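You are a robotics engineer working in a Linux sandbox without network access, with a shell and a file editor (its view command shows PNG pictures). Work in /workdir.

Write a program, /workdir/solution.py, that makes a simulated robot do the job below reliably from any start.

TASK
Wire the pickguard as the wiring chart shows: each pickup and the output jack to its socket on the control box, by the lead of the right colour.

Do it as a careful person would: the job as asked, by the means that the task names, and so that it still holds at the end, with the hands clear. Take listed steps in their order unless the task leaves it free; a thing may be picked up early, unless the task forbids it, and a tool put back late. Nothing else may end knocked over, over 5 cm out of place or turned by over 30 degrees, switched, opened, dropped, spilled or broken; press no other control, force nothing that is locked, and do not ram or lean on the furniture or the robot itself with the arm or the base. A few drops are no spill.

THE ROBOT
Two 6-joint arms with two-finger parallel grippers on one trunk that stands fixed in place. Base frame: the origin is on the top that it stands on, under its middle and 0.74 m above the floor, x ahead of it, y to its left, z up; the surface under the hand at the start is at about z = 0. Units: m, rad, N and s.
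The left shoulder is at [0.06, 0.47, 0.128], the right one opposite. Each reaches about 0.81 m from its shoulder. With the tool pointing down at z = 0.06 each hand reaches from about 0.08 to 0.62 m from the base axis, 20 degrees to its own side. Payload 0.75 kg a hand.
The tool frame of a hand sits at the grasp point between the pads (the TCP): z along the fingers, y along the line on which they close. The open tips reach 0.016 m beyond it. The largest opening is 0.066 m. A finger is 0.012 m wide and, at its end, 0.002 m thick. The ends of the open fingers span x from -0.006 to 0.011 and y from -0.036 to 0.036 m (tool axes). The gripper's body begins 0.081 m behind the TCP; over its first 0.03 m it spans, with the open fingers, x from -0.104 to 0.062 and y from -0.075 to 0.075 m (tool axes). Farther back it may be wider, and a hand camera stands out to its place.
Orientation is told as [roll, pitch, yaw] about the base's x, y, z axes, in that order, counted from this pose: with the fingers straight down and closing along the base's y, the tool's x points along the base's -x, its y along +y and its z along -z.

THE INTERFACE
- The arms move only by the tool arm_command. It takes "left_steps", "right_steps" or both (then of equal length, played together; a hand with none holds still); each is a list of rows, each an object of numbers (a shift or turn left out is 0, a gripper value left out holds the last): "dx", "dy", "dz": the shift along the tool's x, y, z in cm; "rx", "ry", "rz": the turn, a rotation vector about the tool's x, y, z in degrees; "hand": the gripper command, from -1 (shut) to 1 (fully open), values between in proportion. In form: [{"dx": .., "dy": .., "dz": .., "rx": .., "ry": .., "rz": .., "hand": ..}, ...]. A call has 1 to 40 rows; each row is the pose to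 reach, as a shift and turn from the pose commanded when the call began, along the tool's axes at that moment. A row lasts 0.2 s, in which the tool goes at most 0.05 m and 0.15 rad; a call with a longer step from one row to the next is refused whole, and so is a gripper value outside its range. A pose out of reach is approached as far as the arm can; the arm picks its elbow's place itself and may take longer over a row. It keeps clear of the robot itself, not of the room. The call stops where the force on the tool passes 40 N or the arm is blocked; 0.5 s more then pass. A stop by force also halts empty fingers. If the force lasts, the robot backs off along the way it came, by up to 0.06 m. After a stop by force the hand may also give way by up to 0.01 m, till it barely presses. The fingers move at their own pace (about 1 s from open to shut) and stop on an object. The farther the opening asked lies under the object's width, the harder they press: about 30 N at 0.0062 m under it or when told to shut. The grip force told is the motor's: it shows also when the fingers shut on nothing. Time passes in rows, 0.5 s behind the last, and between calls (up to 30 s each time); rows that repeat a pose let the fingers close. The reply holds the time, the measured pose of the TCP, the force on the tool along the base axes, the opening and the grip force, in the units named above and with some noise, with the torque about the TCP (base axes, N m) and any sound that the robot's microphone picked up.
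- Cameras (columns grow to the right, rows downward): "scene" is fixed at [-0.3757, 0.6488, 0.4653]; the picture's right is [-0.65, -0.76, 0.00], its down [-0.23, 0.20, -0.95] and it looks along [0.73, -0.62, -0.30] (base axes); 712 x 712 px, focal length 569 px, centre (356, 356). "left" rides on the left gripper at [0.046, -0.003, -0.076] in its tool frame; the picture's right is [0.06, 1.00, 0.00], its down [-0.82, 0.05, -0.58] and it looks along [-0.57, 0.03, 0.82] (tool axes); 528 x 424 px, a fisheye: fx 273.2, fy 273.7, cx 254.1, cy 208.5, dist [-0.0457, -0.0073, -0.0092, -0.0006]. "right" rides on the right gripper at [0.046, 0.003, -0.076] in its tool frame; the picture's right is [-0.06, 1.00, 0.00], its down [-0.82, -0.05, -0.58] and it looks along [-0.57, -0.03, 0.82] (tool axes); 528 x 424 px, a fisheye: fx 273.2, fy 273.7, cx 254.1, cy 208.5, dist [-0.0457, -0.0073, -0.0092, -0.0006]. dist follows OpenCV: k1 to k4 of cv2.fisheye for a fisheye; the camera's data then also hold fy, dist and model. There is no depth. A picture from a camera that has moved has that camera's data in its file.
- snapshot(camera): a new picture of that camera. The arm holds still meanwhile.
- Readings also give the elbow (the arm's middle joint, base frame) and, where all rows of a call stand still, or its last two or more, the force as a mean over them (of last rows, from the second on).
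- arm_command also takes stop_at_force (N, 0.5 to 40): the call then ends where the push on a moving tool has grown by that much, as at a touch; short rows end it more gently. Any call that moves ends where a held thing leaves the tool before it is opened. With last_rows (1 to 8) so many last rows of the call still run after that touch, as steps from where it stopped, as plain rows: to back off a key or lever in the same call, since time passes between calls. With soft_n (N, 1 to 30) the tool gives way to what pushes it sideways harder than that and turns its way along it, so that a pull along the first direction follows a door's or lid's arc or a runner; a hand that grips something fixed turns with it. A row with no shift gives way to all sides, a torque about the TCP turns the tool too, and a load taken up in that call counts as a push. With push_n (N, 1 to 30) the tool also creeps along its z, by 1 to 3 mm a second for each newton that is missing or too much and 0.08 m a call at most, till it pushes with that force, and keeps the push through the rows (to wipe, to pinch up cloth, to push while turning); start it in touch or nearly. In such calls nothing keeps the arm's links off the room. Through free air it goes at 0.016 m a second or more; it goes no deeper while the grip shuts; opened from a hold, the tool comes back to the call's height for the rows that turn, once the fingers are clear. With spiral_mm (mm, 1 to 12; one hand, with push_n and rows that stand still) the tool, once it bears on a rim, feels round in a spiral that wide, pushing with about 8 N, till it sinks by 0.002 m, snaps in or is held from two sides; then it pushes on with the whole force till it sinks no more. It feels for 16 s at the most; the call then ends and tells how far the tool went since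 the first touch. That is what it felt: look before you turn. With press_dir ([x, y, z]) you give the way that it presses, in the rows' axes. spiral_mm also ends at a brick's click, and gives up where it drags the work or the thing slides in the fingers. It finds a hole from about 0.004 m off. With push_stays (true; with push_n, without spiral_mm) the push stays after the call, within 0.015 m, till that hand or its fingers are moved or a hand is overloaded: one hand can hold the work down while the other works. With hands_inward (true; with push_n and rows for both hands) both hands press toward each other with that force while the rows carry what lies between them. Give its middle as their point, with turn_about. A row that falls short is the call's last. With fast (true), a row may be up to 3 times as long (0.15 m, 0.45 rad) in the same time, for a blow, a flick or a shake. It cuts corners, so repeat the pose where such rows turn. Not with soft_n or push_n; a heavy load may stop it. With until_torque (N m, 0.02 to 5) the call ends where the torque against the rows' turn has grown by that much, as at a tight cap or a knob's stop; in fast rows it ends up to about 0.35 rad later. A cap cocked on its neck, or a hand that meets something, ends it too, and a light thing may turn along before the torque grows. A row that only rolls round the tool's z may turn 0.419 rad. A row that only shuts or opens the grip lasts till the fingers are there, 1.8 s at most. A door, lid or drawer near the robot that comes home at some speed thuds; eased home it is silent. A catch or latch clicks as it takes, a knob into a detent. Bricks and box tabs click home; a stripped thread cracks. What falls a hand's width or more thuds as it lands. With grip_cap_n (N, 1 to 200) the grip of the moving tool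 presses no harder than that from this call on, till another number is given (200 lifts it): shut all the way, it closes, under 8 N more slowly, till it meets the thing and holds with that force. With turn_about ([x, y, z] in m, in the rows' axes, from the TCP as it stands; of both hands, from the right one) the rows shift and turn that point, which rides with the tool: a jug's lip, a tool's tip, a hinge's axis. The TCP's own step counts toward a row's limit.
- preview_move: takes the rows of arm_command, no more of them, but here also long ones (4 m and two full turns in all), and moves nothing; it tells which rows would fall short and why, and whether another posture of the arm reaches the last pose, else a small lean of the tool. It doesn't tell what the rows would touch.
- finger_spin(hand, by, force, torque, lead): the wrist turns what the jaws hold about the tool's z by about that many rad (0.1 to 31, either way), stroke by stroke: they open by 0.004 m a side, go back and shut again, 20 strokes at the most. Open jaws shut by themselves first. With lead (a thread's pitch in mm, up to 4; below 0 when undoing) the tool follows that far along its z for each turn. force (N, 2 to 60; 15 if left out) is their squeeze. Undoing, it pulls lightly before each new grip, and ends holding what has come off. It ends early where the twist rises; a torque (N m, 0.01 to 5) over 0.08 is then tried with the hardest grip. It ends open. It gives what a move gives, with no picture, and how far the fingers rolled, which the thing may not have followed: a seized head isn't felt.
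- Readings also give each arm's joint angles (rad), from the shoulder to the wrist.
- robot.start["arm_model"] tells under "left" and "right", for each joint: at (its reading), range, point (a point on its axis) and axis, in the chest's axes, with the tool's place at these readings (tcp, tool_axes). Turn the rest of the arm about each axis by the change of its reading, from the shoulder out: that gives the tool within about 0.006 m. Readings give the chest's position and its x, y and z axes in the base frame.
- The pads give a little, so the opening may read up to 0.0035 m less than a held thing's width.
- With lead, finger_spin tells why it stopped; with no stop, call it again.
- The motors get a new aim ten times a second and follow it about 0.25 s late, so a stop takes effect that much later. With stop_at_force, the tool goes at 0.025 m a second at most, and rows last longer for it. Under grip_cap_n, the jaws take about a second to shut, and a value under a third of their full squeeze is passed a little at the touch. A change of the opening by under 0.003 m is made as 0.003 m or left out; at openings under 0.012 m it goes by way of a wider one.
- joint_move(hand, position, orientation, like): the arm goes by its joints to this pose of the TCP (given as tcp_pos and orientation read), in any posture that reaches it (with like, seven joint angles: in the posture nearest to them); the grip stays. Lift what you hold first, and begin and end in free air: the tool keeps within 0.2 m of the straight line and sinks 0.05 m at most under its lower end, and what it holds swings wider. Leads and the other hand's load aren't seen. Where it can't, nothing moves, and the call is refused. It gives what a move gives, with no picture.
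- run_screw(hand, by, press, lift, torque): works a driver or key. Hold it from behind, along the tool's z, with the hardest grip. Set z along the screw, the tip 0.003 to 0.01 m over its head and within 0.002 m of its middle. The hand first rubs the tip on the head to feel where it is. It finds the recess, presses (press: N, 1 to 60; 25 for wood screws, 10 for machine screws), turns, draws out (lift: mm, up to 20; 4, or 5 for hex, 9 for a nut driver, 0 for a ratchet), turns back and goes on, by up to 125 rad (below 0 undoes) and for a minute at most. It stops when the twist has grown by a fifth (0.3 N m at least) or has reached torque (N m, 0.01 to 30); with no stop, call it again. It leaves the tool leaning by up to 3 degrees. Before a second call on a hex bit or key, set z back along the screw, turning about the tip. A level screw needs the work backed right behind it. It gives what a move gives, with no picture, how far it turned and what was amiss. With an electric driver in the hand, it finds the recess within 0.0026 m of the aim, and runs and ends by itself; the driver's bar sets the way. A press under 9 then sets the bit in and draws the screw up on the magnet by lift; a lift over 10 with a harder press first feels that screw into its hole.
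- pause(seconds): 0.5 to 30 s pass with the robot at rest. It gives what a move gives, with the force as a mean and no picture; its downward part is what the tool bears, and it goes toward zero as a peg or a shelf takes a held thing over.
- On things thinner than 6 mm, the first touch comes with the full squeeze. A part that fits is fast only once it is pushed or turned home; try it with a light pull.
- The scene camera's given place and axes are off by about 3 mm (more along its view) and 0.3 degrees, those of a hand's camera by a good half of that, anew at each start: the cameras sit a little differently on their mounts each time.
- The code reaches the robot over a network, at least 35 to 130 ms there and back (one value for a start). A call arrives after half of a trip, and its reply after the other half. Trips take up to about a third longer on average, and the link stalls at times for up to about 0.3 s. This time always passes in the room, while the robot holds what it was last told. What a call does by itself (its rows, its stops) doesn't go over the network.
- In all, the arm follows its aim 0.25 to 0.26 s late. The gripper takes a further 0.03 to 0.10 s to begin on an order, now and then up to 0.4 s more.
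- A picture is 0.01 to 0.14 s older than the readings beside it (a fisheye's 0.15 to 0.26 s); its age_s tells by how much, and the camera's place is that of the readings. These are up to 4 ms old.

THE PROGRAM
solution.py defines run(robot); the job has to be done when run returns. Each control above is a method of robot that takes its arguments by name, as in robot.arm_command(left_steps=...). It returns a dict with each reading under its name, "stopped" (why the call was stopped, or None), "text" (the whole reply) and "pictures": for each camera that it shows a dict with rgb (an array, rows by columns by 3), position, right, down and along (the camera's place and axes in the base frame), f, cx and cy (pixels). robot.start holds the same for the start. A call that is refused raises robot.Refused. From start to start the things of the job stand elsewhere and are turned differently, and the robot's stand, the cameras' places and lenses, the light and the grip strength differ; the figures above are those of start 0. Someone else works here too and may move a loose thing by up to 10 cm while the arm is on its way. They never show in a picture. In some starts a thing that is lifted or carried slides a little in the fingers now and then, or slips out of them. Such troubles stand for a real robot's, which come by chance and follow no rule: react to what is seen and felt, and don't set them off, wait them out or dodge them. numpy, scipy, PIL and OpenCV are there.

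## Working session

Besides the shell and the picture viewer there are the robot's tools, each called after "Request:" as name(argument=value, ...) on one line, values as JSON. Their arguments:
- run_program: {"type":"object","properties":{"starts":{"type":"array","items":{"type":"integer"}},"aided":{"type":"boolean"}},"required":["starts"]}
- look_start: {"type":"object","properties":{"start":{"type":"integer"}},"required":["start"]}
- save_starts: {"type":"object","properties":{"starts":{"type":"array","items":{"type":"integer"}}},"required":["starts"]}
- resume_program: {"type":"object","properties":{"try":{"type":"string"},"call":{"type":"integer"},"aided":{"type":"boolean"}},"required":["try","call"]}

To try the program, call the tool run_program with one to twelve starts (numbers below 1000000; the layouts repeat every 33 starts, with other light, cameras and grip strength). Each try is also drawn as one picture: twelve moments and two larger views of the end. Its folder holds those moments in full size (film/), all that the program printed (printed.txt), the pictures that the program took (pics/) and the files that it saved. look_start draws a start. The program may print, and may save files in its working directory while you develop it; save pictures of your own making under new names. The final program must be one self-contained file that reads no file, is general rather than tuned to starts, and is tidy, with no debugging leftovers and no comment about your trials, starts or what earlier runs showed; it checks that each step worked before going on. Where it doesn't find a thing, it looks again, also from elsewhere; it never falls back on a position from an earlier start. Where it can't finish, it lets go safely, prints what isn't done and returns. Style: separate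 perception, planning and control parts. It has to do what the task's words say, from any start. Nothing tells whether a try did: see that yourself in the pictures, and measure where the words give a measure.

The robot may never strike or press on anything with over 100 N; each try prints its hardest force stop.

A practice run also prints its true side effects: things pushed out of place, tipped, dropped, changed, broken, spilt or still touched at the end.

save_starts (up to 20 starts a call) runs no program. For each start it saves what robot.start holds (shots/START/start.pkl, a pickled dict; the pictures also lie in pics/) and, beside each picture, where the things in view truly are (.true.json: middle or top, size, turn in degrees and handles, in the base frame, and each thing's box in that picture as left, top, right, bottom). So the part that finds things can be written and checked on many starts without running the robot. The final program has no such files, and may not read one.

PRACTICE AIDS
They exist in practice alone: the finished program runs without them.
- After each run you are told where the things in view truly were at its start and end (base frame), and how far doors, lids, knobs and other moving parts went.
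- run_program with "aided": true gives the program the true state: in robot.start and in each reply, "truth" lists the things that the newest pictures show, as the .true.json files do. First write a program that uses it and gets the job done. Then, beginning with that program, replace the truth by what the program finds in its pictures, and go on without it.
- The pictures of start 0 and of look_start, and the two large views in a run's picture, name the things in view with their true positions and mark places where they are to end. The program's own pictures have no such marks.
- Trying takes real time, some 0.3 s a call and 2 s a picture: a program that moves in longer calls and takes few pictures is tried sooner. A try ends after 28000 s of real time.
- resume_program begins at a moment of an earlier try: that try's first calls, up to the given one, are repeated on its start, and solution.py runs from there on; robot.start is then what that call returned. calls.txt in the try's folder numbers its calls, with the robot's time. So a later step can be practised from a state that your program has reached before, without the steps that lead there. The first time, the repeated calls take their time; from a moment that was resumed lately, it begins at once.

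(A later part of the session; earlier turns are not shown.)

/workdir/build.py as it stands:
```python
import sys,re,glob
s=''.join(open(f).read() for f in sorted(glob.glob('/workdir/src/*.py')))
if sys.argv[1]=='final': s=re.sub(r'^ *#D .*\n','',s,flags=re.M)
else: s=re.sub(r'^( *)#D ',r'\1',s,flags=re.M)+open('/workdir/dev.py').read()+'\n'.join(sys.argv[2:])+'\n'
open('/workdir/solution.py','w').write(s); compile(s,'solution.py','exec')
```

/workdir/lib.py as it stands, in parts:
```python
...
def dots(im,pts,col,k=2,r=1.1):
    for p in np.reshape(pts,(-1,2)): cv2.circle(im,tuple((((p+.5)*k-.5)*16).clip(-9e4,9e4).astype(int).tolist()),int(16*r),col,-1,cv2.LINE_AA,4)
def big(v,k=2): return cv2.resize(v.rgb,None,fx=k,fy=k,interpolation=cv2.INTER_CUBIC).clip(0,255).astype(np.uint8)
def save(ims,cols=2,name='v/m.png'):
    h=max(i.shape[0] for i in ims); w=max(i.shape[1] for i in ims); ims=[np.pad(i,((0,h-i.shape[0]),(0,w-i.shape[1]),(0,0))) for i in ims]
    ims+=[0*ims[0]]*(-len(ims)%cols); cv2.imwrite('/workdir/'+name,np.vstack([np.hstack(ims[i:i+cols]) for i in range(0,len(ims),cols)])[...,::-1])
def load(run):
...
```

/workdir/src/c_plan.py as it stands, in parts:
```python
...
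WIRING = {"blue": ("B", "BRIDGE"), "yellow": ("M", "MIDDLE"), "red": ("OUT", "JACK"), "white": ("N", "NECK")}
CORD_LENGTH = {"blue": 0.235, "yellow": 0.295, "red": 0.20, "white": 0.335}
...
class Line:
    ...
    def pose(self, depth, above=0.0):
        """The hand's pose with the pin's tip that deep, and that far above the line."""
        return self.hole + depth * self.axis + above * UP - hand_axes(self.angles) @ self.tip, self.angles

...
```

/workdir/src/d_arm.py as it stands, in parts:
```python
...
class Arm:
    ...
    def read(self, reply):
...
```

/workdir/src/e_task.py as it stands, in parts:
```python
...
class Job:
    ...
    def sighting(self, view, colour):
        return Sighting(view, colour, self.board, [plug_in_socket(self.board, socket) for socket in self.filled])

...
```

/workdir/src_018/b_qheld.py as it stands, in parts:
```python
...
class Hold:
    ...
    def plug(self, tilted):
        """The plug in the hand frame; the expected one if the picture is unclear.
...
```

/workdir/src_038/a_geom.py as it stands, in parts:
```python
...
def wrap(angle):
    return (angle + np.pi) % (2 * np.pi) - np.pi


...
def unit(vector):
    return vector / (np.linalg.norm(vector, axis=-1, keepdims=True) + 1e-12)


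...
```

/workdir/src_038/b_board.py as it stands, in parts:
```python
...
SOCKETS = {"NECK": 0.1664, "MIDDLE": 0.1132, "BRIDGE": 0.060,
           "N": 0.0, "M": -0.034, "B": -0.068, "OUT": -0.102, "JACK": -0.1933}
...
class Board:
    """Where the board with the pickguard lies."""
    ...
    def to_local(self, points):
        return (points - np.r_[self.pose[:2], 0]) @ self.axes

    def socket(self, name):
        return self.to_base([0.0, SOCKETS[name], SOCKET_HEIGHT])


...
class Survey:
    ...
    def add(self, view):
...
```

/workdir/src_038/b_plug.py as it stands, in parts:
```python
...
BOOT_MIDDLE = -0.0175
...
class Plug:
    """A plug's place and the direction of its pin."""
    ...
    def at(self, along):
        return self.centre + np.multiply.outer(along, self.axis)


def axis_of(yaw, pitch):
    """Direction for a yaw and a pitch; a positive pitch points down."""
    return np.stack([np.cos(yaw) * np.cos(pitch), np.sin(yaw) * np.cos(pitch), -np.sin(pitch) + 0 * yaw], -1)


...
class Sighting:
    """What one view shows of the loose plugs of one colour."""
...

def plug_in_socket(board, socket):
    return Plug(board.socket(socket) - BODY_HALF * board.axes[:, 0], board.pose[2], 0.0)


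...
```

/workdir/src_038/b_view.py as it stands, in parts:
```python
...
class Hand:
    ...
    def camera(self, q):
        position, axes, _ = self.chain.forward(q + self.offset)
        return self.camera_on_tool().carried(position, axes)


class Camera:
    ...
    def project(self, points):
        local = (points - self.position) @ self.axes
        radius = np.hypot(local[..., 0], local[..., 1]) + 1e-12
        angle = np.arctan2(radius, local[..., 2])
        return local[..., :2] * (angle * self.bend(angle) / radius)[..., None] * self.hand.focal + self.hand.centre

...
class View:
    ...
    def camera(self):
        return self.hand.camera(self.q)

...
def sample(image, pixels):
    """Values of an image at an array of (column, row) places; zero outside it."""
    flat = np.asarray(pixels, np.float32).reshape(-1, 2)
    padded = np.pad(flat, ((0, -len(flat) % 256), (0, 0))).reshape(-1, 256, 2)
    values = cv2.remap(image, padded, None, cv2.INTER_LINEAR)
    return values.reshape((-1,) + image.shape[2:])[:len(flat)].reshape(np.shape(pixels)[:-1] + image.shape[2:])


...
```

```bash
cd /workdir && cat tr.sh st.py t19.py mk.py x/e9.py; ls runs | tail -15; grep -n "laid" runs/046_start233/printed.txt | head -30
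```

```text
#!/bin/bash
# tr.sh run [from to] : compact trace
awk -F'[][]' -v a=${2:-0} -v b=${3:-99999} '/^\[/{n=$2} n>=a && n<=b' runs/$1/trace.txt | grep -v '^\[[0-9]*\]   ' | grep -v '^    \|^$' | cut -c1-${W:-170}
import re,sys,glob,collections
res=collections.defaultdict(list)
for pre in sys.argv[1:]:
  for f in sorted(glob.glob(f'runs/{pre}*/trace.txt')):
    out=[]; sock=None; picks=0; tugs=0; gaps=[]
    for l in open(f):
        m=re.match(r'\[(\d+)\] (\S+) (.*)',l)
        if not m: continue
        n,k,r=m.groups()
        if k=='held': sock=r.split()[1]; 
        if k=='shut': picks+=1
        if k=='tug': tugs+=1
        if k=='regrip': out.append('REGRIP')
        if k=='HEARD': out.append('<'+r+'>')
        if k=='STOP': out.append('STOP@'+n)
        if k=='Traceback': out.append('EXC@'+n)
        if k=='gap': gaps.append(float(re.findall(r'\[([-\d.]+)\]',r)[-1]))
        if k=='pushed' and r[0] in 'TF':
            ok=r.startswith('True'); out.append(sock+('' if ok and 'snap' in r else '?' if ok else '-')); res[sock].append(ok)
    print(f.split('/')[1],'calls',n,'picks',picks,'tugs',tugs,'mingap %.2f'%min(gaps or [0]),' '.join(out))
print({k:f'{sum(v)}/{len(v)}' for k,v in res.items()})
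import pickle,sys,glob,numpy as np
for pre in sys.argv[1:]:
  for f in sorted(glob.glob(f'runs/{pre}*/log.pkl')):
    L=pickle.load(open(f,'rb')); seen={}; B=pickle.load(open(f.replace('log.pkl','cal.pkl'),'rb'))[0][1]
    for i,(n,k,r) in enumerate(L):
        for t in r.get('truth',[]):
            if 'plug' in t['name'] or 'lead' in t['name']: continue
            key=(t['name'],t['centre'][1]-B>0.44 if t['name']=='finger brace' else 0)
            c=np.array(t['centre']); old=seen.get(key)
            if old is not None and (np.linalg.norm(old[0]-c)>0.0015 or abs(old[1]-t['yaw'])>1.5): print(f.split('/')[1],t['name'],'between',old[2],i,old[0],old[1],'->',c,t['yaw'])
            seen[key]=(c,t['yaw'],i)
import sys,pickle,base64,subprocess,zlib
run,exp=sys.argv[1:3]
L=pickle.load(open(f'/workdir/runs/{run}/log.pkl','rb')); S=dict(L[0][2]); S.pop('truth',None)
S['pictures']={k:{a:b for a,b in v.items() if a!='rgb'} for k,v in S['pictures'].items()}
cal=pickle.load(open(f'/workdir/runs/{run}/cal.pkl','rb'))
blob=base64.b64encode(zlib.compress(pickle.dumps((S,cal)))).decode()
code=f'''
import base64,zlib
def resumed(robot):
    S,cal=_pk.loads(zlib.decompress(base64.b64decode({blob!r})))
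    robot=spy(robot); now=robot.pause(seconds=0.5); robot.start=S; robot.log[0]=('start',{{}},S)
    job=Job(robot); job.board.pose=cal[0]
    for k,a in job.arms.items():
        a.hand.errors=cal[1][k]; a.read(now); a.aim=a.q.copy()
    keep(job)
    return job
'''+open(exp).read()
subprocess.run(['python3','/workdir/build.py','dev',code]+sys.argv[3:],check=True)
def _run(robot):
    job=resumed(robot)
    job.filled={'B','BRIDGE','M','MIDDLE','OUT'}; job.parked={'left'}
    for attempt in range(6):
        if job.safely(job.advance,'JACK','red',attempt): break
def verdict(): pass
043_start223
044_start213
045_start213
046_start224
046_start225
046_start226
046_start227
046_start228
046_start229
046_start230
046_start231
046_start232
046_start233
046_start234
046_start235
```

```bash
cd /workdir && ./tr.sh 046_start233 150 350 | cut -c1-200 | head -90; cat pv.py; cat lib.py
```

```text
[152] search blue ['(302.9 -293.7 5.0 y255 p0.0 s0.97)']
[165] inspect 3 (302.8 -293.5 6.1 y255 p-1.8 s0.92) TRUE [ 303. -294.    5.] y256 t90
[165] grasp right True 0 [0.   0.   1.32] 0.0 0.022 0.0 False cost 1.90 blocked 0.00
[181] down [ -0.35   1.51 -10.22] [-0.9, -1.2, 8.1]
[182] shut 0.009 (-0.4 0.0 -10.2 y0 p0.2 s0.00)
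[183] slid 0 [ 296.73 -293.78   19.77]
[187] laid [ 222.16 -152.75   18.58] [ 0.01 -0.   -1.58] 0.009
[193] search blue ['(219.6 -157.4 5.0 y143 p0.0 s0.93)']
[207] inspect 3 (220.5 -156.9 9.3 y145 p2.8 s0.98) TRUE [ 219. -153.    7.] y259 t83
[207] grasp right False 0 [0.   0.05 2.53] 0.002 0.022 0.0 True cost -0.68 blocked 0.16
[219] down [ -1.17  -0.18 -10.29] [1.0, 1.7, 3.9]
[220] shut 0.009 (-1.2 0.0 -10.3 y0 p-0.2 s0.00)
[221] slid 0 [ 219.83 -154.06   30.93]
[225] laid [ 252.05 -121.96   17.71] [-0.  0. -0.] 0.009
[231] search blue ['(252.2 -116.7 5.0 y82 p0.0 s0.97)']
[244] inspect 3 (251.7 -116.3 7.1 y83 p-3.5 s0.99) TRUE [ 253. -112.    5.] y263 t90
[244] grasp right False 0 [0.   0.   1.45] 0.0 0.022 0.0 True cost -0.83 blocked 0.04
[257] down [ -2.09   1.4  -10.63] [1.5, 2.3, 6.4]
[259] shut 0.009 (-2.1 0.0 -10.2 y0 p0.2 s0.00)
[260] slid 0 [ 253.86 -111.9    31.77]
[264] STOP stopped in row 1 (right hand): the force on the tool passed its limit at 71 N (the readings are from after the stop); the commanded pose is now the me
[264] laid [ 222.09 -151.46   19.82] [-0.01 -0.01  0.01] 0.009
[270] search blue ['(271.4 -132.0 5.0 y264 p0.0 s0.89)']
[283] inspect 3 (271.3 -131.2 7.8 y264 p-7.6 s0.87) TRUE [ 272. -132.    5.] y264 t90
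[283] grasp right True 0 [0.   0.13 1.47] -0.004 0.018 -0.003 False cost 1.89 blocked 0.02
[294] down [ -4.54   3.59 -11.01] [0.2, 1.0, 4.2]
[295] shut 0.0093 (-4.5 0.0 -11.0 y0 p-15.1 s0.00)
[296] slid 0 [ 275.6  -125.01   31.14]
[301] laid [ 222.3  -155.14   17.9 ] [-0.   -0.   -1.58] 0.009
[307] search blue ['(219.9 -149.9 5.0 y119 p0.0 s0.90)', '(229.1 -166.4 5.0 y306 p0.0 s0.58)']
[320] inspect 3 (220.1 -149.6 7.7 y120 p7.7 s0.89) TRUE [ 220. -146.    6.] y126 t85
[320] grasp right False 0 [0.   0.13 2.1 ] 0.002 0.018 0.003 True cost 0.81 blocked 0.05
[333] down [-2.62 -4.09 -9.69] [0.4, -2.4, 2.8]
[334] shut 0.009 (-2.6 0.0 -9.7 y0 p-0.3 s0.00)
[335] slid 0 [ 213.85 -145.61   29.24]
[340] laid [ 222.32 -210.31   16.68] [ 0. -0. -0.] 0.009
[346] search blue ['(217.8 -210.2 5.0 y31 p0.0 s0.90)', '(202.9 -222.3 5.0 y228 p0.0 s0.67)']
from lib import *
import sys
# pv run n1 n2 ... : pictures of a run
L,H,V,b=load(sys.argv[1]); ims=[]
for n in sys.argv[2:]:
    v=min(V,key=lambda v:abs(v.n-int(n))); im=(255*(big(v,1.2)/255.)**.8).astype(np.uint8); cv2.putText(im,str(v.n),(4,22),0,.8,(255,0,255),2); ims.append(im)
save(ims,3)
import pickle,glob,sys,time,os
for f in ("a_geom","b_view","b_board","b_plug","b_qheld","c_plan"):
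    if os.path.exists(f'/workdir/src/{f}.py'): exec(open(f'/workdir/src/{f}.py').read())
np.set_printoptions(precision=2,suppress=True,linewidth=200)
def dots(im,pts,col,k=2,r=1.1):
    for p in np.reshape(pts,(-1,2)): cv2.circle(im,tuple((((p+.5)*k-.5)*16).clip(-9e4,9e4).astype(int).tolist()),int(16*r),col,-1,cv2.LINE_AA,4)
def big(v,k=2): return cv2.resize(v.rgb,None,fx=k,fy=k,interpolation=cv2.INTER_CUBIC).clip(0,255).astype(np.uint8)
def save(ims,cols=2,name='v/m.png'):
    h=max(i.shape[0] for i in ims); w=max(i.shape[1] for i in ims); ims=[np.pad(i,((0,h-i.shape[0]),(0,w-i.shape[1]),(0,0))) for i in ims]
    ims+=[0*ims[0]]*(-len(ims)%cols); cv2.imwrite('/workdir/'+name,np.vstack([np.hstack(ims[i:i+cols]) for i in range(0,len(ims),cols)])[...,::-1])
def load(run):
    L=pickle.load(open(f'/workdir/runs/{run}/log.pkl','rb')); S=L[0][2]; H={k:Hand(S,k) for k in ('right','left')}; last=S; V=[]
    for i,(n,k,r) in enumerate(L):
        if 'right_tcp_pos' in r: last=r
        if n=='snapshot' and k['camera'] in H:
            s=k['camera']; v=View(H[s],r['pictures'][s],np.array(last[s+'_joint angles'])[MOVING_JOINTS],last[s+'_gripper_width']); v.n=i; v.truth=r.get('truth'); v.width=last[s+'_gripper_width']; V.append(v)
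    b=None
    if os.path.exists(f'/workdir/runs/{run}/cal.pkl'):
        p,e=pickle.load(open(f'/workdir/runs/{run}/cal.pkl','rb')); b=Board(p)
        for k in H: H[k].errors=e[k]
    return L,H,V,b
```

```bash
cd /workdir && python3 - <<'E'
import pickle,numpy as np
L=pickle.load(open('runs/046_start233/log.pkl','rb'))
np.set_printoptions(precision=4,suppress=True)
for i in range(258,268):
    n,k,r=L[i]
    print(i,n,len(k.get('right_steps',[])),r.get('right_tcp_pos'),r.get('right_orientation'),r.get('right_force'),r.get('right_gripper_width'),r.get('stopped'))
    if 'right_steps' in k: print('    ',{a:round(b,2) for a,b in k['right_steps'][-1].items()})
E
```

```text
258 arm_command 1 [0.2517, -0.1099, 0.0216] [0.03, -0.04, 1.381] [1.9, 2.4, -6.5] 0.0222 None
     {'dx': -0.37, 'dy': -0.08, 'dz': -1.03, 'rx': 0.37, 'ry': -1.13, 'rz': -0.06}
259 arm_command 1 [0.2518, -0.1089, 0.0237] [0.026, -0.047, 1.381] [4.6, 6.0, 0.0] 0.009 None
     {'dx': 0.0, 'dy': 0.0, 'dz': 0.0, 'rx': 0.0, 'ry': 0.0, 'rz': 0.0, 'hand': -1.0}
260 arm_command 1 [0.2517, -0.1085, 0.0346] [0.035, -0.033, 1.386] [0.6, 0.2, -7.4] 0.009 None
     {'dx': -0.21, 'dy': 0.16, 'dz': -1.39, 'rx': -0.69, 'ry': 0.59, 'rz': -0.08}
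261 arm_command 2 [0.2505, -0.1081, 0.08] [0.042, -0.034, 1.391] [1.9, 1.3, -5.9] 0.009 None
     {'dx': -0.12, 'dy': 0.25, 'dz': -4.5, 'rx': -0.19, 'ry': -0.06, 'rz': -0.36}
262 preview_move 7 None None None None None
     {'dx': 5.17, 'dy': 2.07, 'dz': 6.58, 'rx': 1.09, 'ry': 1.12, 'rz': 84.01}
263 arm_command 14 [0.2197, -0.1492, 0.0235] [0.03, 0.032, -0.071] [0.2, -1.6, 11.0] 0.009 None
     {'dx': 5.49, 'dy': 2.2, 'dz': 7.15, 'rx': 1.61, 'ry': 1.9, 'rz': 83.94}
264 arm_command 1 [0.2198, -0.1482, 0.0222] [0.026, 0.023, -0.056] [1.4, 3.1, 4.9] 0.009 stopped in row 1 (right hand): the force on the tool passed its limit at 71 N (the readings are from after the stop); the commanded pose is now the measured one
     {'dx': -0.3, 'dy': -0.07, 'dz': 0.37, 'rx': -0.05, 'ry': -0.05, 'rz': 0.48}
265 arm_command 1 [0.2201, -0.1484, 0.0222] [0.026, 0.022, -0.061] [2.4, 2.5, 0.4] 0.0201 None
     {'dx': 0.0, 'dy': 0.0, 'dz': 0.0, 'rx': 0.0, 'ry': 0.0, 'rz': 0.0, 'hand': -0.39}
266 arm_command 2 [0.2212, -0.1484, 0.0647] [0.03, 0.026, -0.059] [1.0, 1.2, -6.3] 0.0201 None
     {'dx': 0.19, 'dy': 0.39, 'dz': -5.08, 'rx': -0.83, 'ry': -0.15, 'rz': -0.48}
267 preview_move 4 None None None None None
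     {'dx': -7.13, 'dy': 5.84, 'dz': -9.36, 'rx': 0.38, 'ry': 17.98, 'rz': -0.99}
```

```bash
cd /workdir && ./tr.sh 046_start233 0 152 | cut -c1-200 | grep -v "^.*cord \|pushed\|glide" | head -40; python3 pv.py 046_start233 75 85 152 193 231 270
```

```text
[46] survey right [218 146 119 201 140 186 130 169 143 104 202] [ 406.87 -173.13  -20.45] [ -0.58   7.54  -1.86 -52.77   8.67 -17.54   1.58   1.8    0.37   1.5   -0.3   -
[77] survey left [218 146 116 196 140 183 128 168 136 105 203  91 157 119 212 159 183 185] [ 402.81 -168.57   -6.39] [-32.15  -0.85   1.28  89.12  -2.66  -8.47  -0.94   0
[83] search blue ['(283.0 -323.0 5.0 y59 p0.0 s0.98)', '(246.7 -301.6 5.0 y60 p0.0 s0.96)']
[96] inspect 3 (283.2 -322.6 6.7 y59 p-4.7 s0.95) TRUE [ 286. -318.    5.] y60 t90
[96] grasp right False 0 [0.   0.   1.03] 0.0 0.022 0.0 False cost -1.45 blocked 0.00
[111] down [ -1.07   0.71 -10.2 ] [4.6, 3.5, 4.9]
[112] shut 0.009 (-1.1 0.0 -10.2 y0 p0.2 s0.00)
[113] slid 0 [ 279.37 -321.67   25.82]
[119] held blue B 0.009 (-1.1 0.0 -10.2 y0 p0.2 s0.00) (-2.3 1.2 -10.2 y0 p0.2 s0.87) hand [ 342.9  -236.04   47.12] TRUE [ 344. -233.   37.] y0 t90 aim (0, 0)
[148] gap B [ -0.3    0.65 -15.69] [1.]
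[152] search blue ['(302.9 -293.7 5.0 y255 p0.0 s0.97)']
```

View /workdir/v/m.png

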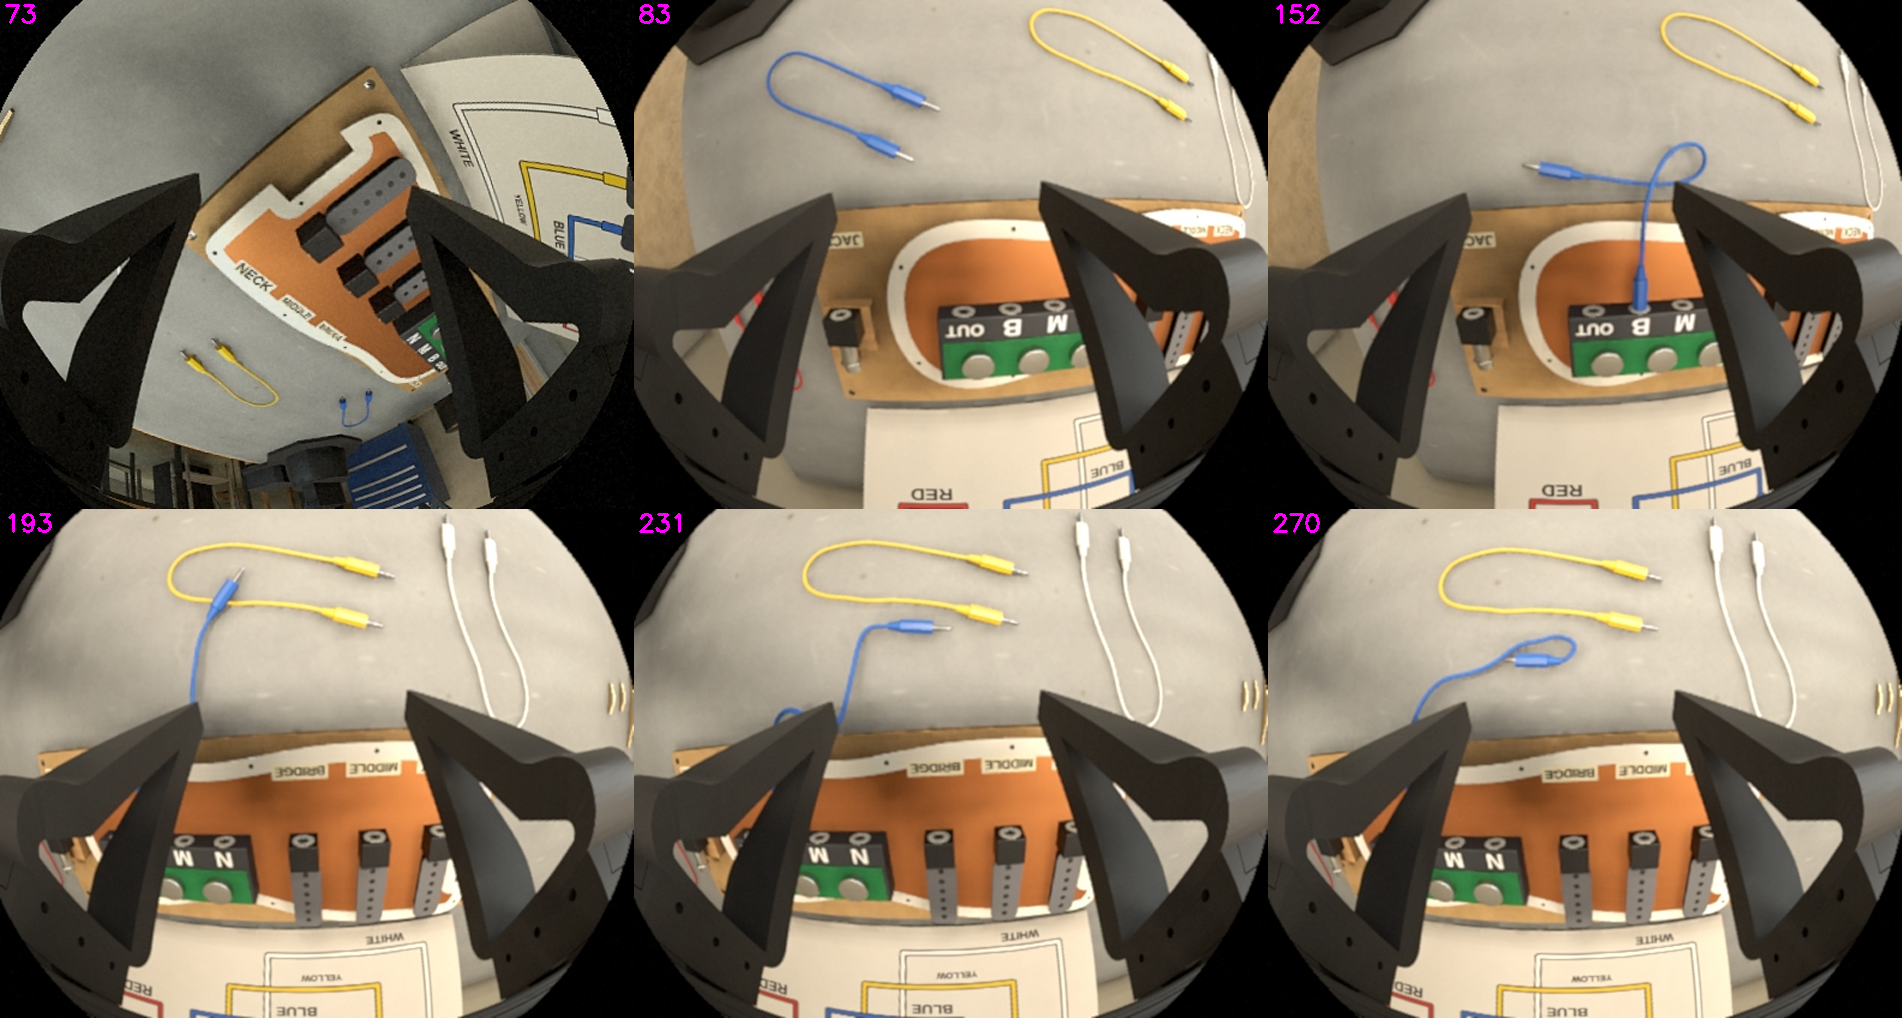

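```bash
cd /workdir && cat > t20.py <<'E'
# chord rule against continuity for the second plug of each lead
import re,sys,glob,pickle
from lib import *
rows=[]
for pre in sys.argv[1:]:
  for f in sorted(glob.glob(f'runs/{pre}*/trace.txt')):
    run=f.split('/')[1]; B=Board(pickle.load(open(f.replace('trace.txt','cal.pkl'),'rb'))[0])
    ev=[]
    for l in open(f):
        m=re.match(r'\[(\d+)\] (\S+) (.*)',l)
        if m: ev.append((int(m[1]),m[2],m[3]))
    for colour,(s1,s2) in WIRING.items():
        idx=[i for i,e in enumerate(ev) if e[1]=='search' and e[2].startswith(colour)]
        g=next(i for i,e in enumerate(ev) if e[1]=='gap' and e[2].startswith(s1+' '))
        P=lambda r:[Plug((float(a)/1e3,float(b)/1e3,0),np.radians(float(y)),0,float(s)) for a,b,y,s in re.findall(r'\(([-\d.]+) ([-\d.]+) [-\d.]+ y(\d+) p\S+ s([\d.]+)\)',r)]
        before=[i for i in idx if i<g]; after=[i for i in idx if i>g]
        if not after: continue
        p0=P(ev[before[0]][2])[:2]; p1=P(ev[after[0]][2])[:1]
        if len(p0)<2 or not p1: print(run,colour,'unseen'); continue
        p1=p1[0]
        # turn of the first plug
        d=next(i for i in range(before[0],g) if ev[i][1]=='slid'); pos=np.array([float(x) for x in re.findall(r'[-\d.]+',ev[d][2])[1:3]])/1e3
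        p0.sort(key=lambda p:np.linalg.norm(p.centre[:2]-pos)); me,pa=p0
        left=np.sign(np.cross(me.axis,pa.centre-me.centre)[2])
        x,y=B.to_local(p1.centre)[:2]-(-0.04,SOCKETS[s1]); chord=np.arctan2(y,x)%(2*np.pi); pin=chord+wrap(p1.yaw-chord)
        laid=sum(e[1]=='laid' for e in ev[before[0]:g]); laid2=sum(e[1]=='laid' for e in ev[g:next(i for i,e in enumerate(ev) if e[1]=='gap' and e[2].startswith(s2+' '))])
        rows.append((run,colour,ev[after[0]][0]))
        if abs(wrap(p1.yaw-chord))>0: print(run,colour,ev[after[0]][0],'yaw0 %4d'%np.degrees(me.yaw),'left %2d'%left,'lays',laid,laid2,'chord %3d pin %4d'%(np.degrees(chord),np.degrees(pin)),'partner turned %4d'%np.degrees(wrap(p1.yaw-pa.yaw)),'dist %3d'%(1000*np.hypot(x,y)))
E
python3 t20.py 038 043 046 > /tmp/t20.txt; wc -l /tmp/t20.txt; awk '{d=$(NF); if ($2!="red" && (d<110) || $9>1) print}' /tmp/t20.txt | cut -c5- | head -70
```

```text
144 /tmp/t20.txt
start200 blue 159 yaw0   59 left  1 lays 0 2 chord 206 pin  233 partner turned  173 dist 100
start202 white 786 yaw0  203 left  1 lays 2 0 chord 173 pin  350 partner turned  147 dist 144
start233 blue 152 yaw0   59 left  1 lays 0 6 chord 224 pin  255 partner turned -164 dist  82
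```

```bash
cd /workdir && awk '{t=$(NF-2); if (t<0) t=-t; if (t>105 || $10>2) print}' /tmp/t20.txt | cut -c5- ; awk '{print $9}' /tmp/t20.txt | sort | uniq -c; awk '{print $10}' /tmp/t20.txt | sort | uniq -c
```

```text
start200 blue 159 yaw0   59 left  1 lays 0 2 chord 206 pin  233 partner turned  173 dist 100
start202 white 786 yaw0  203 left  1 lays 2 0 chord 173 pin  350 partner turned  147 dist 144
start206 white 655 yaw0  204 left -1 lays 1 1 chord  95 pin   82 partner turned -122 dist 258
start209 white 712 yaw0  213 left -1 lays 1 1 chord 103 pin   73 partner turned -138 dist 288
start210 white 848 yaw0  190 left -1 lays 1 0 chord  94 pin   80 partner turned -106 dist 261
start212 white 681 yaw0  220 left -1 lays 1 1 chord 104 pin   96 partner turned -119 dist 254
start214 red 536 yaw0  182 left -1 lays 1 0 chord 135 pin   57 partner turned -126 dist 101
start215 white 846 yaw0  214 left -1 lays 1 1 chord 106 pin   81 partner turned -128 dist 280
start219 white 732 yaw0  207 left  1 lays 1 0 chord 151 pin  101 partner turned -107 dist 180
start220 red 638 yaw0  144 left  1 lays 0 0 chord 254 pin  272 partner turned  128 dist 199
start230 white 801 yaw0  207 left -1 lays 1 1 chord 103 pin   97 partner turned -110 dist 257
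start232 white 708 yaw0  198 left -1 lays 1 1 chord  95 pin   69 partner turned -129 dist 293
start233 blue 152 yaw0   59 left  1 lays 0 6 chord 224 pin  255 partner turned -164 dist  82
start235 blue 151 yaw0   84 left  1 lays 0 4 chord 173 pin  134 partner turned   49 dist 163
     93 0
     50 1
      1 2
    115 0
     25 1
      2 2
      1 4
      1 6
```

```bash
cd /workdir && cp -r src src_046 && python3 - <<'E'
p='src/b_plug.py'; s=open(p).read()
s=s.replace('''def plug_in_socket(board, socket):''','''def follow_cord(sighting, plug, length):
    """Follow a plug's cord as far as one view shows it; gives where that ends, and how far the cord has turned."""
    step, bends = 0.004, np.linspace(-0.45, 0.45, 7)
    places, turns, scores = plug.at(np.array([BOOT_MIDDLE])), np.zeros(1), np.zeros(1)
    best = 0.0, plug.centre, 0.0
    for _ in range(int(length / step)):
        turns = (turns[:, None] + bends).ravel()
        places = np.repeat(places, len(bends), 0) - step * axis_of(plug.yaw + turns, 0.0)
        scores = (scores[:, None] - bends ** 2 - 0.05).ravel() + sample(sighting.signal, sighting.camera.project(places))
        order = np.argsort(-scores)
        cells = np.round(np.c_[places[order, :2] / 0.001, turns[order] / 0.15])
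        kept = order[np.sort(np.unique(cells, axis=0, return_index=True)[1])[:300]]
        places, turns, scores = places[kept], turns[kept], scores[kept]
        best = max(best, (scores[0], places[0], turns[0]), key=lambda state: state[0])
    return best[1:]


def plug_in_socket(board, socket):''')
open(p,'w').write(s)
E
cat > t21.py <<'E'
# traced turn against chord rule for plugs of leads with one end plugged in
import re,sys,glob,pickle
from lib import *
ims=[]; tot=0; t0=0
for pre in sys.argv[1:]:
  for f in sorted(glob.glob(f'runs/{pre}*/trace.txt')):
    run=f.split('/')[1]; L,H,V,B=load(run); filled=set(); lastn=0
    for l in open(f):
        m=re.match(r'\[(\d+)\] (\S+) (.*)',l)
        if not m: continue
        n,k,r=int(m[1]),m[2],m[3]
        if k=='gap' and float(re.findall(r'\[([-\d.]+)\]',r)[-1])>.45: filled.add(r.split()[0])
        if k=='search':
            colour=r.split()[0]; s1,s2=WIRING[colour]
            if s1 in filled and s2 not in filled:
                P=[Plug((float(a)/1e3,float(b)/1e3,float(z)/1e3),np.radians(float(y)),0,float(s)) for a,b,z,y,s in re.findall(r'\(([-\d.]+) ([-\d.]+) ([-\d.]+) y(\d+) p\S+ s([\d.]+)\)',r)]
                if not P: continue
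                p=P[0]; v=[v for v in V if v.n<=n][-1]; S=Sighting(v,colour,B,[plug_in_socket(B,s) for s in filled])
                def rule(place,bend,x0):
                    x,y=B.to_local(place)[:2]-(x0,SOCKETS[s1]); chord=np.arctan2(y,x)%(2*np.pi)
                    return np.degrees(chord+wrap(p.yaw+bend-B.pose[2]-chord)-bend)
                t=time.time(); end,bend=follow_cord(S,p,CORD_LENGTH[colour]); t0+=time.time()-t
                a,b=rule(p.centre,0,-0.04),rule(end,bend,0.02); tot+=1
                if abs(a-b)>90:
                    print(run,n,colour,'chord %d traced %d bend %d'%(a,b,np.degrees(bend)))
                    im=big(v,1); dots(im,v.camera.project(np.array([p.centre])),(255,0,255),1,3); dots(im,v.camera.project(np.array([end])),(0,255,0),1,3)
                    cv2.putText(im,'%s %d: %d > %d'%(run[9:],n,a,b),(4,22),0,.7,(255,0,255),2); ims.append(im[:340,40:490] if 0 else im)
print(tot,t0/tot)
if ims: save(ims[:16],4)
E
time python3 t21.py 038 043 046
```

```text
038_start205 704 red chord 263 traced -96 bend 266
038_start205 833 red chord 264 traced -95 bend 257
038_start207 463 red chord 257 traced -102 bend 85
043_start213 490 red chord 101 traced -258 bend 266
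043_start215 412 yellow chord 108 traced 468 bend -189
046_start233 270 blue chord 264 traced -95 bend 232
194 0.09031735130192078
real	0m36.330s
user	0m32.812s
sys	0m2.494s
```

View /workdir/v/m.png

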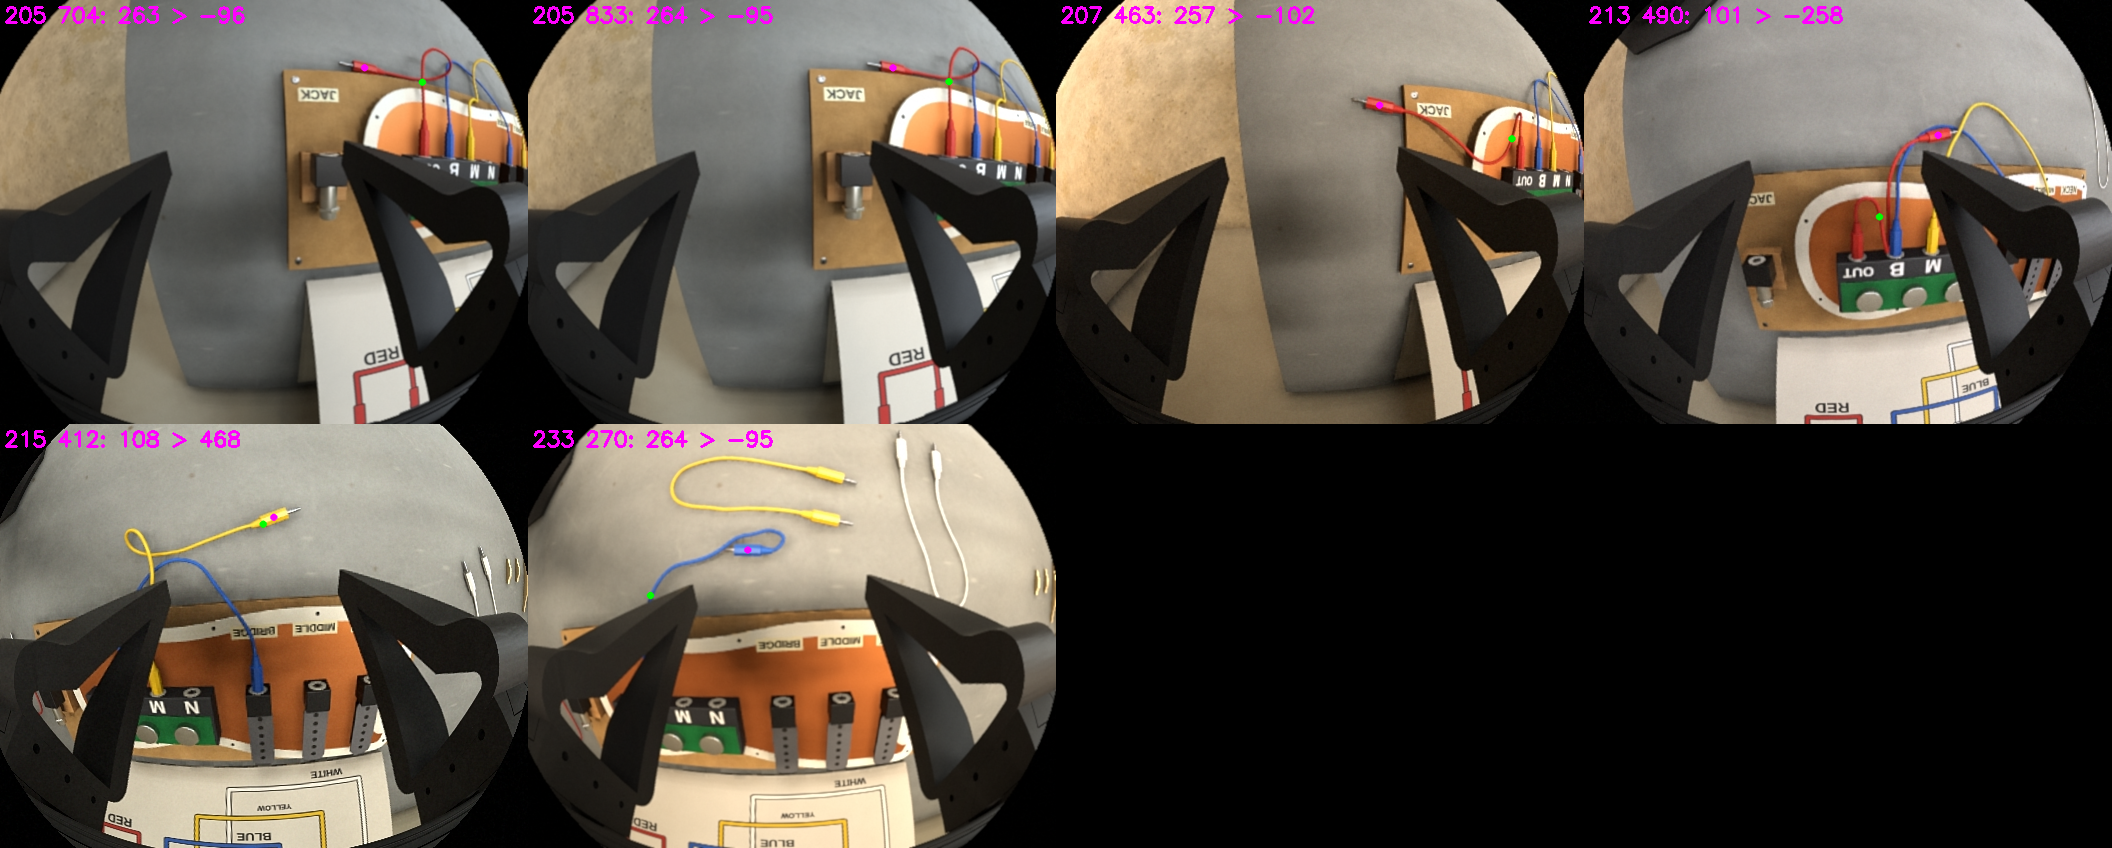

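```bash
cd /workdir && python3 - <<'E'
import re
p='src/b_plug.py'; s=open(p).read()
a=s.index('def follow_cord'); b=s.index('def plug_in_socket')
s=s[:a]+'''def follow_cord(sighting, plug, length, goal):
    """Follow a plug's cord toward a goal as far as a view shows it; gives where that ends, and how far it has turned."""
    step, bends = 0.004, np.linspace(-0.45, 0.45, 7)
    places, turns, scores = plug.at(np.array([BOOT_MIDDLE])), np.zeros(1), np.zeros(1)
    best = 0.0, plug.centre, 0.0
    for _ in range(int(length / step)):
        turns = (turns[:, None] + bends).ravel()
        ways = -axis_of(plug.yaw + turns, 0.0)
        places = np.repeat(places, len(bends), 0) + step * ways
        scores = (scores[:, None] - bends ** 2 - 0.05).ravel() + sample(sighting.signal, sighting.camera.project(places))
        merits = scores * ((ways * unit(goal - places)).sum(1) > 0.7)
        best = max(best, (merits.max(), places[merits.argmax()], turns[merits.argmax()]), key=lambda state: state[0])
        order = np.argsort(-scores)
        cells = np.round(np.c_[places[order, :2] / 0.002, turns[order] / 0.3]) @ [1e6, 1e3, 1]
        kept = order[np.sort(np.unique(cells, return_index=True)[1])[:1500]]
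        places, turns, scores = places[kept], turns[kept], scores[kept]
    return best[1:]


'''+s[b:]
open(p,'w').write(s)
s=open('t21.py').read().replace("CORD_LENGTH[colour]);","CORD_LENGTH[colour],B.socket(s1));").replace("rule(end,bend,0.02)","rule(end,bend,0.0)"); open('t21.py','w').write(s)
E
time python3 t21.py 038 043 046
```

```text
038_start200 159 blue chord 233 traced -126 bend 300
038_start200 781 white chord 155 traced 515 bend -292
038_start201 706 white chord 109 traced -250 bend 395
038_start204 649 white chord 69 traced -1370 bend 1452
038_start205 704 red chord 263 traced -96 bend 275
038_start205 833 red chord 264 traced -95 bend 266
038_start209 753 white chord 16 traced 376 bend -257
043_start213 516 red chord 101 traced -258 bend 360
043_start213 678 red chord 126 traced 486 bend -360
043_start215 886 white chord 38 traced -681 bend 825
043_start217 737 white chord 126 traced 486 bend -395
046_start231 701 white chord 145 traced -214 bend 317
046_start232 749 white chord 58 traced 418 bend -292
046_start233 152 blue chord 255 traced -104 bend 283
046_start233 270 blue chord 264 traced -455 bend 584
194 0.14171442788900787
real	0m45.982s
user	0m44.269s
sys	0m1.755s
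```

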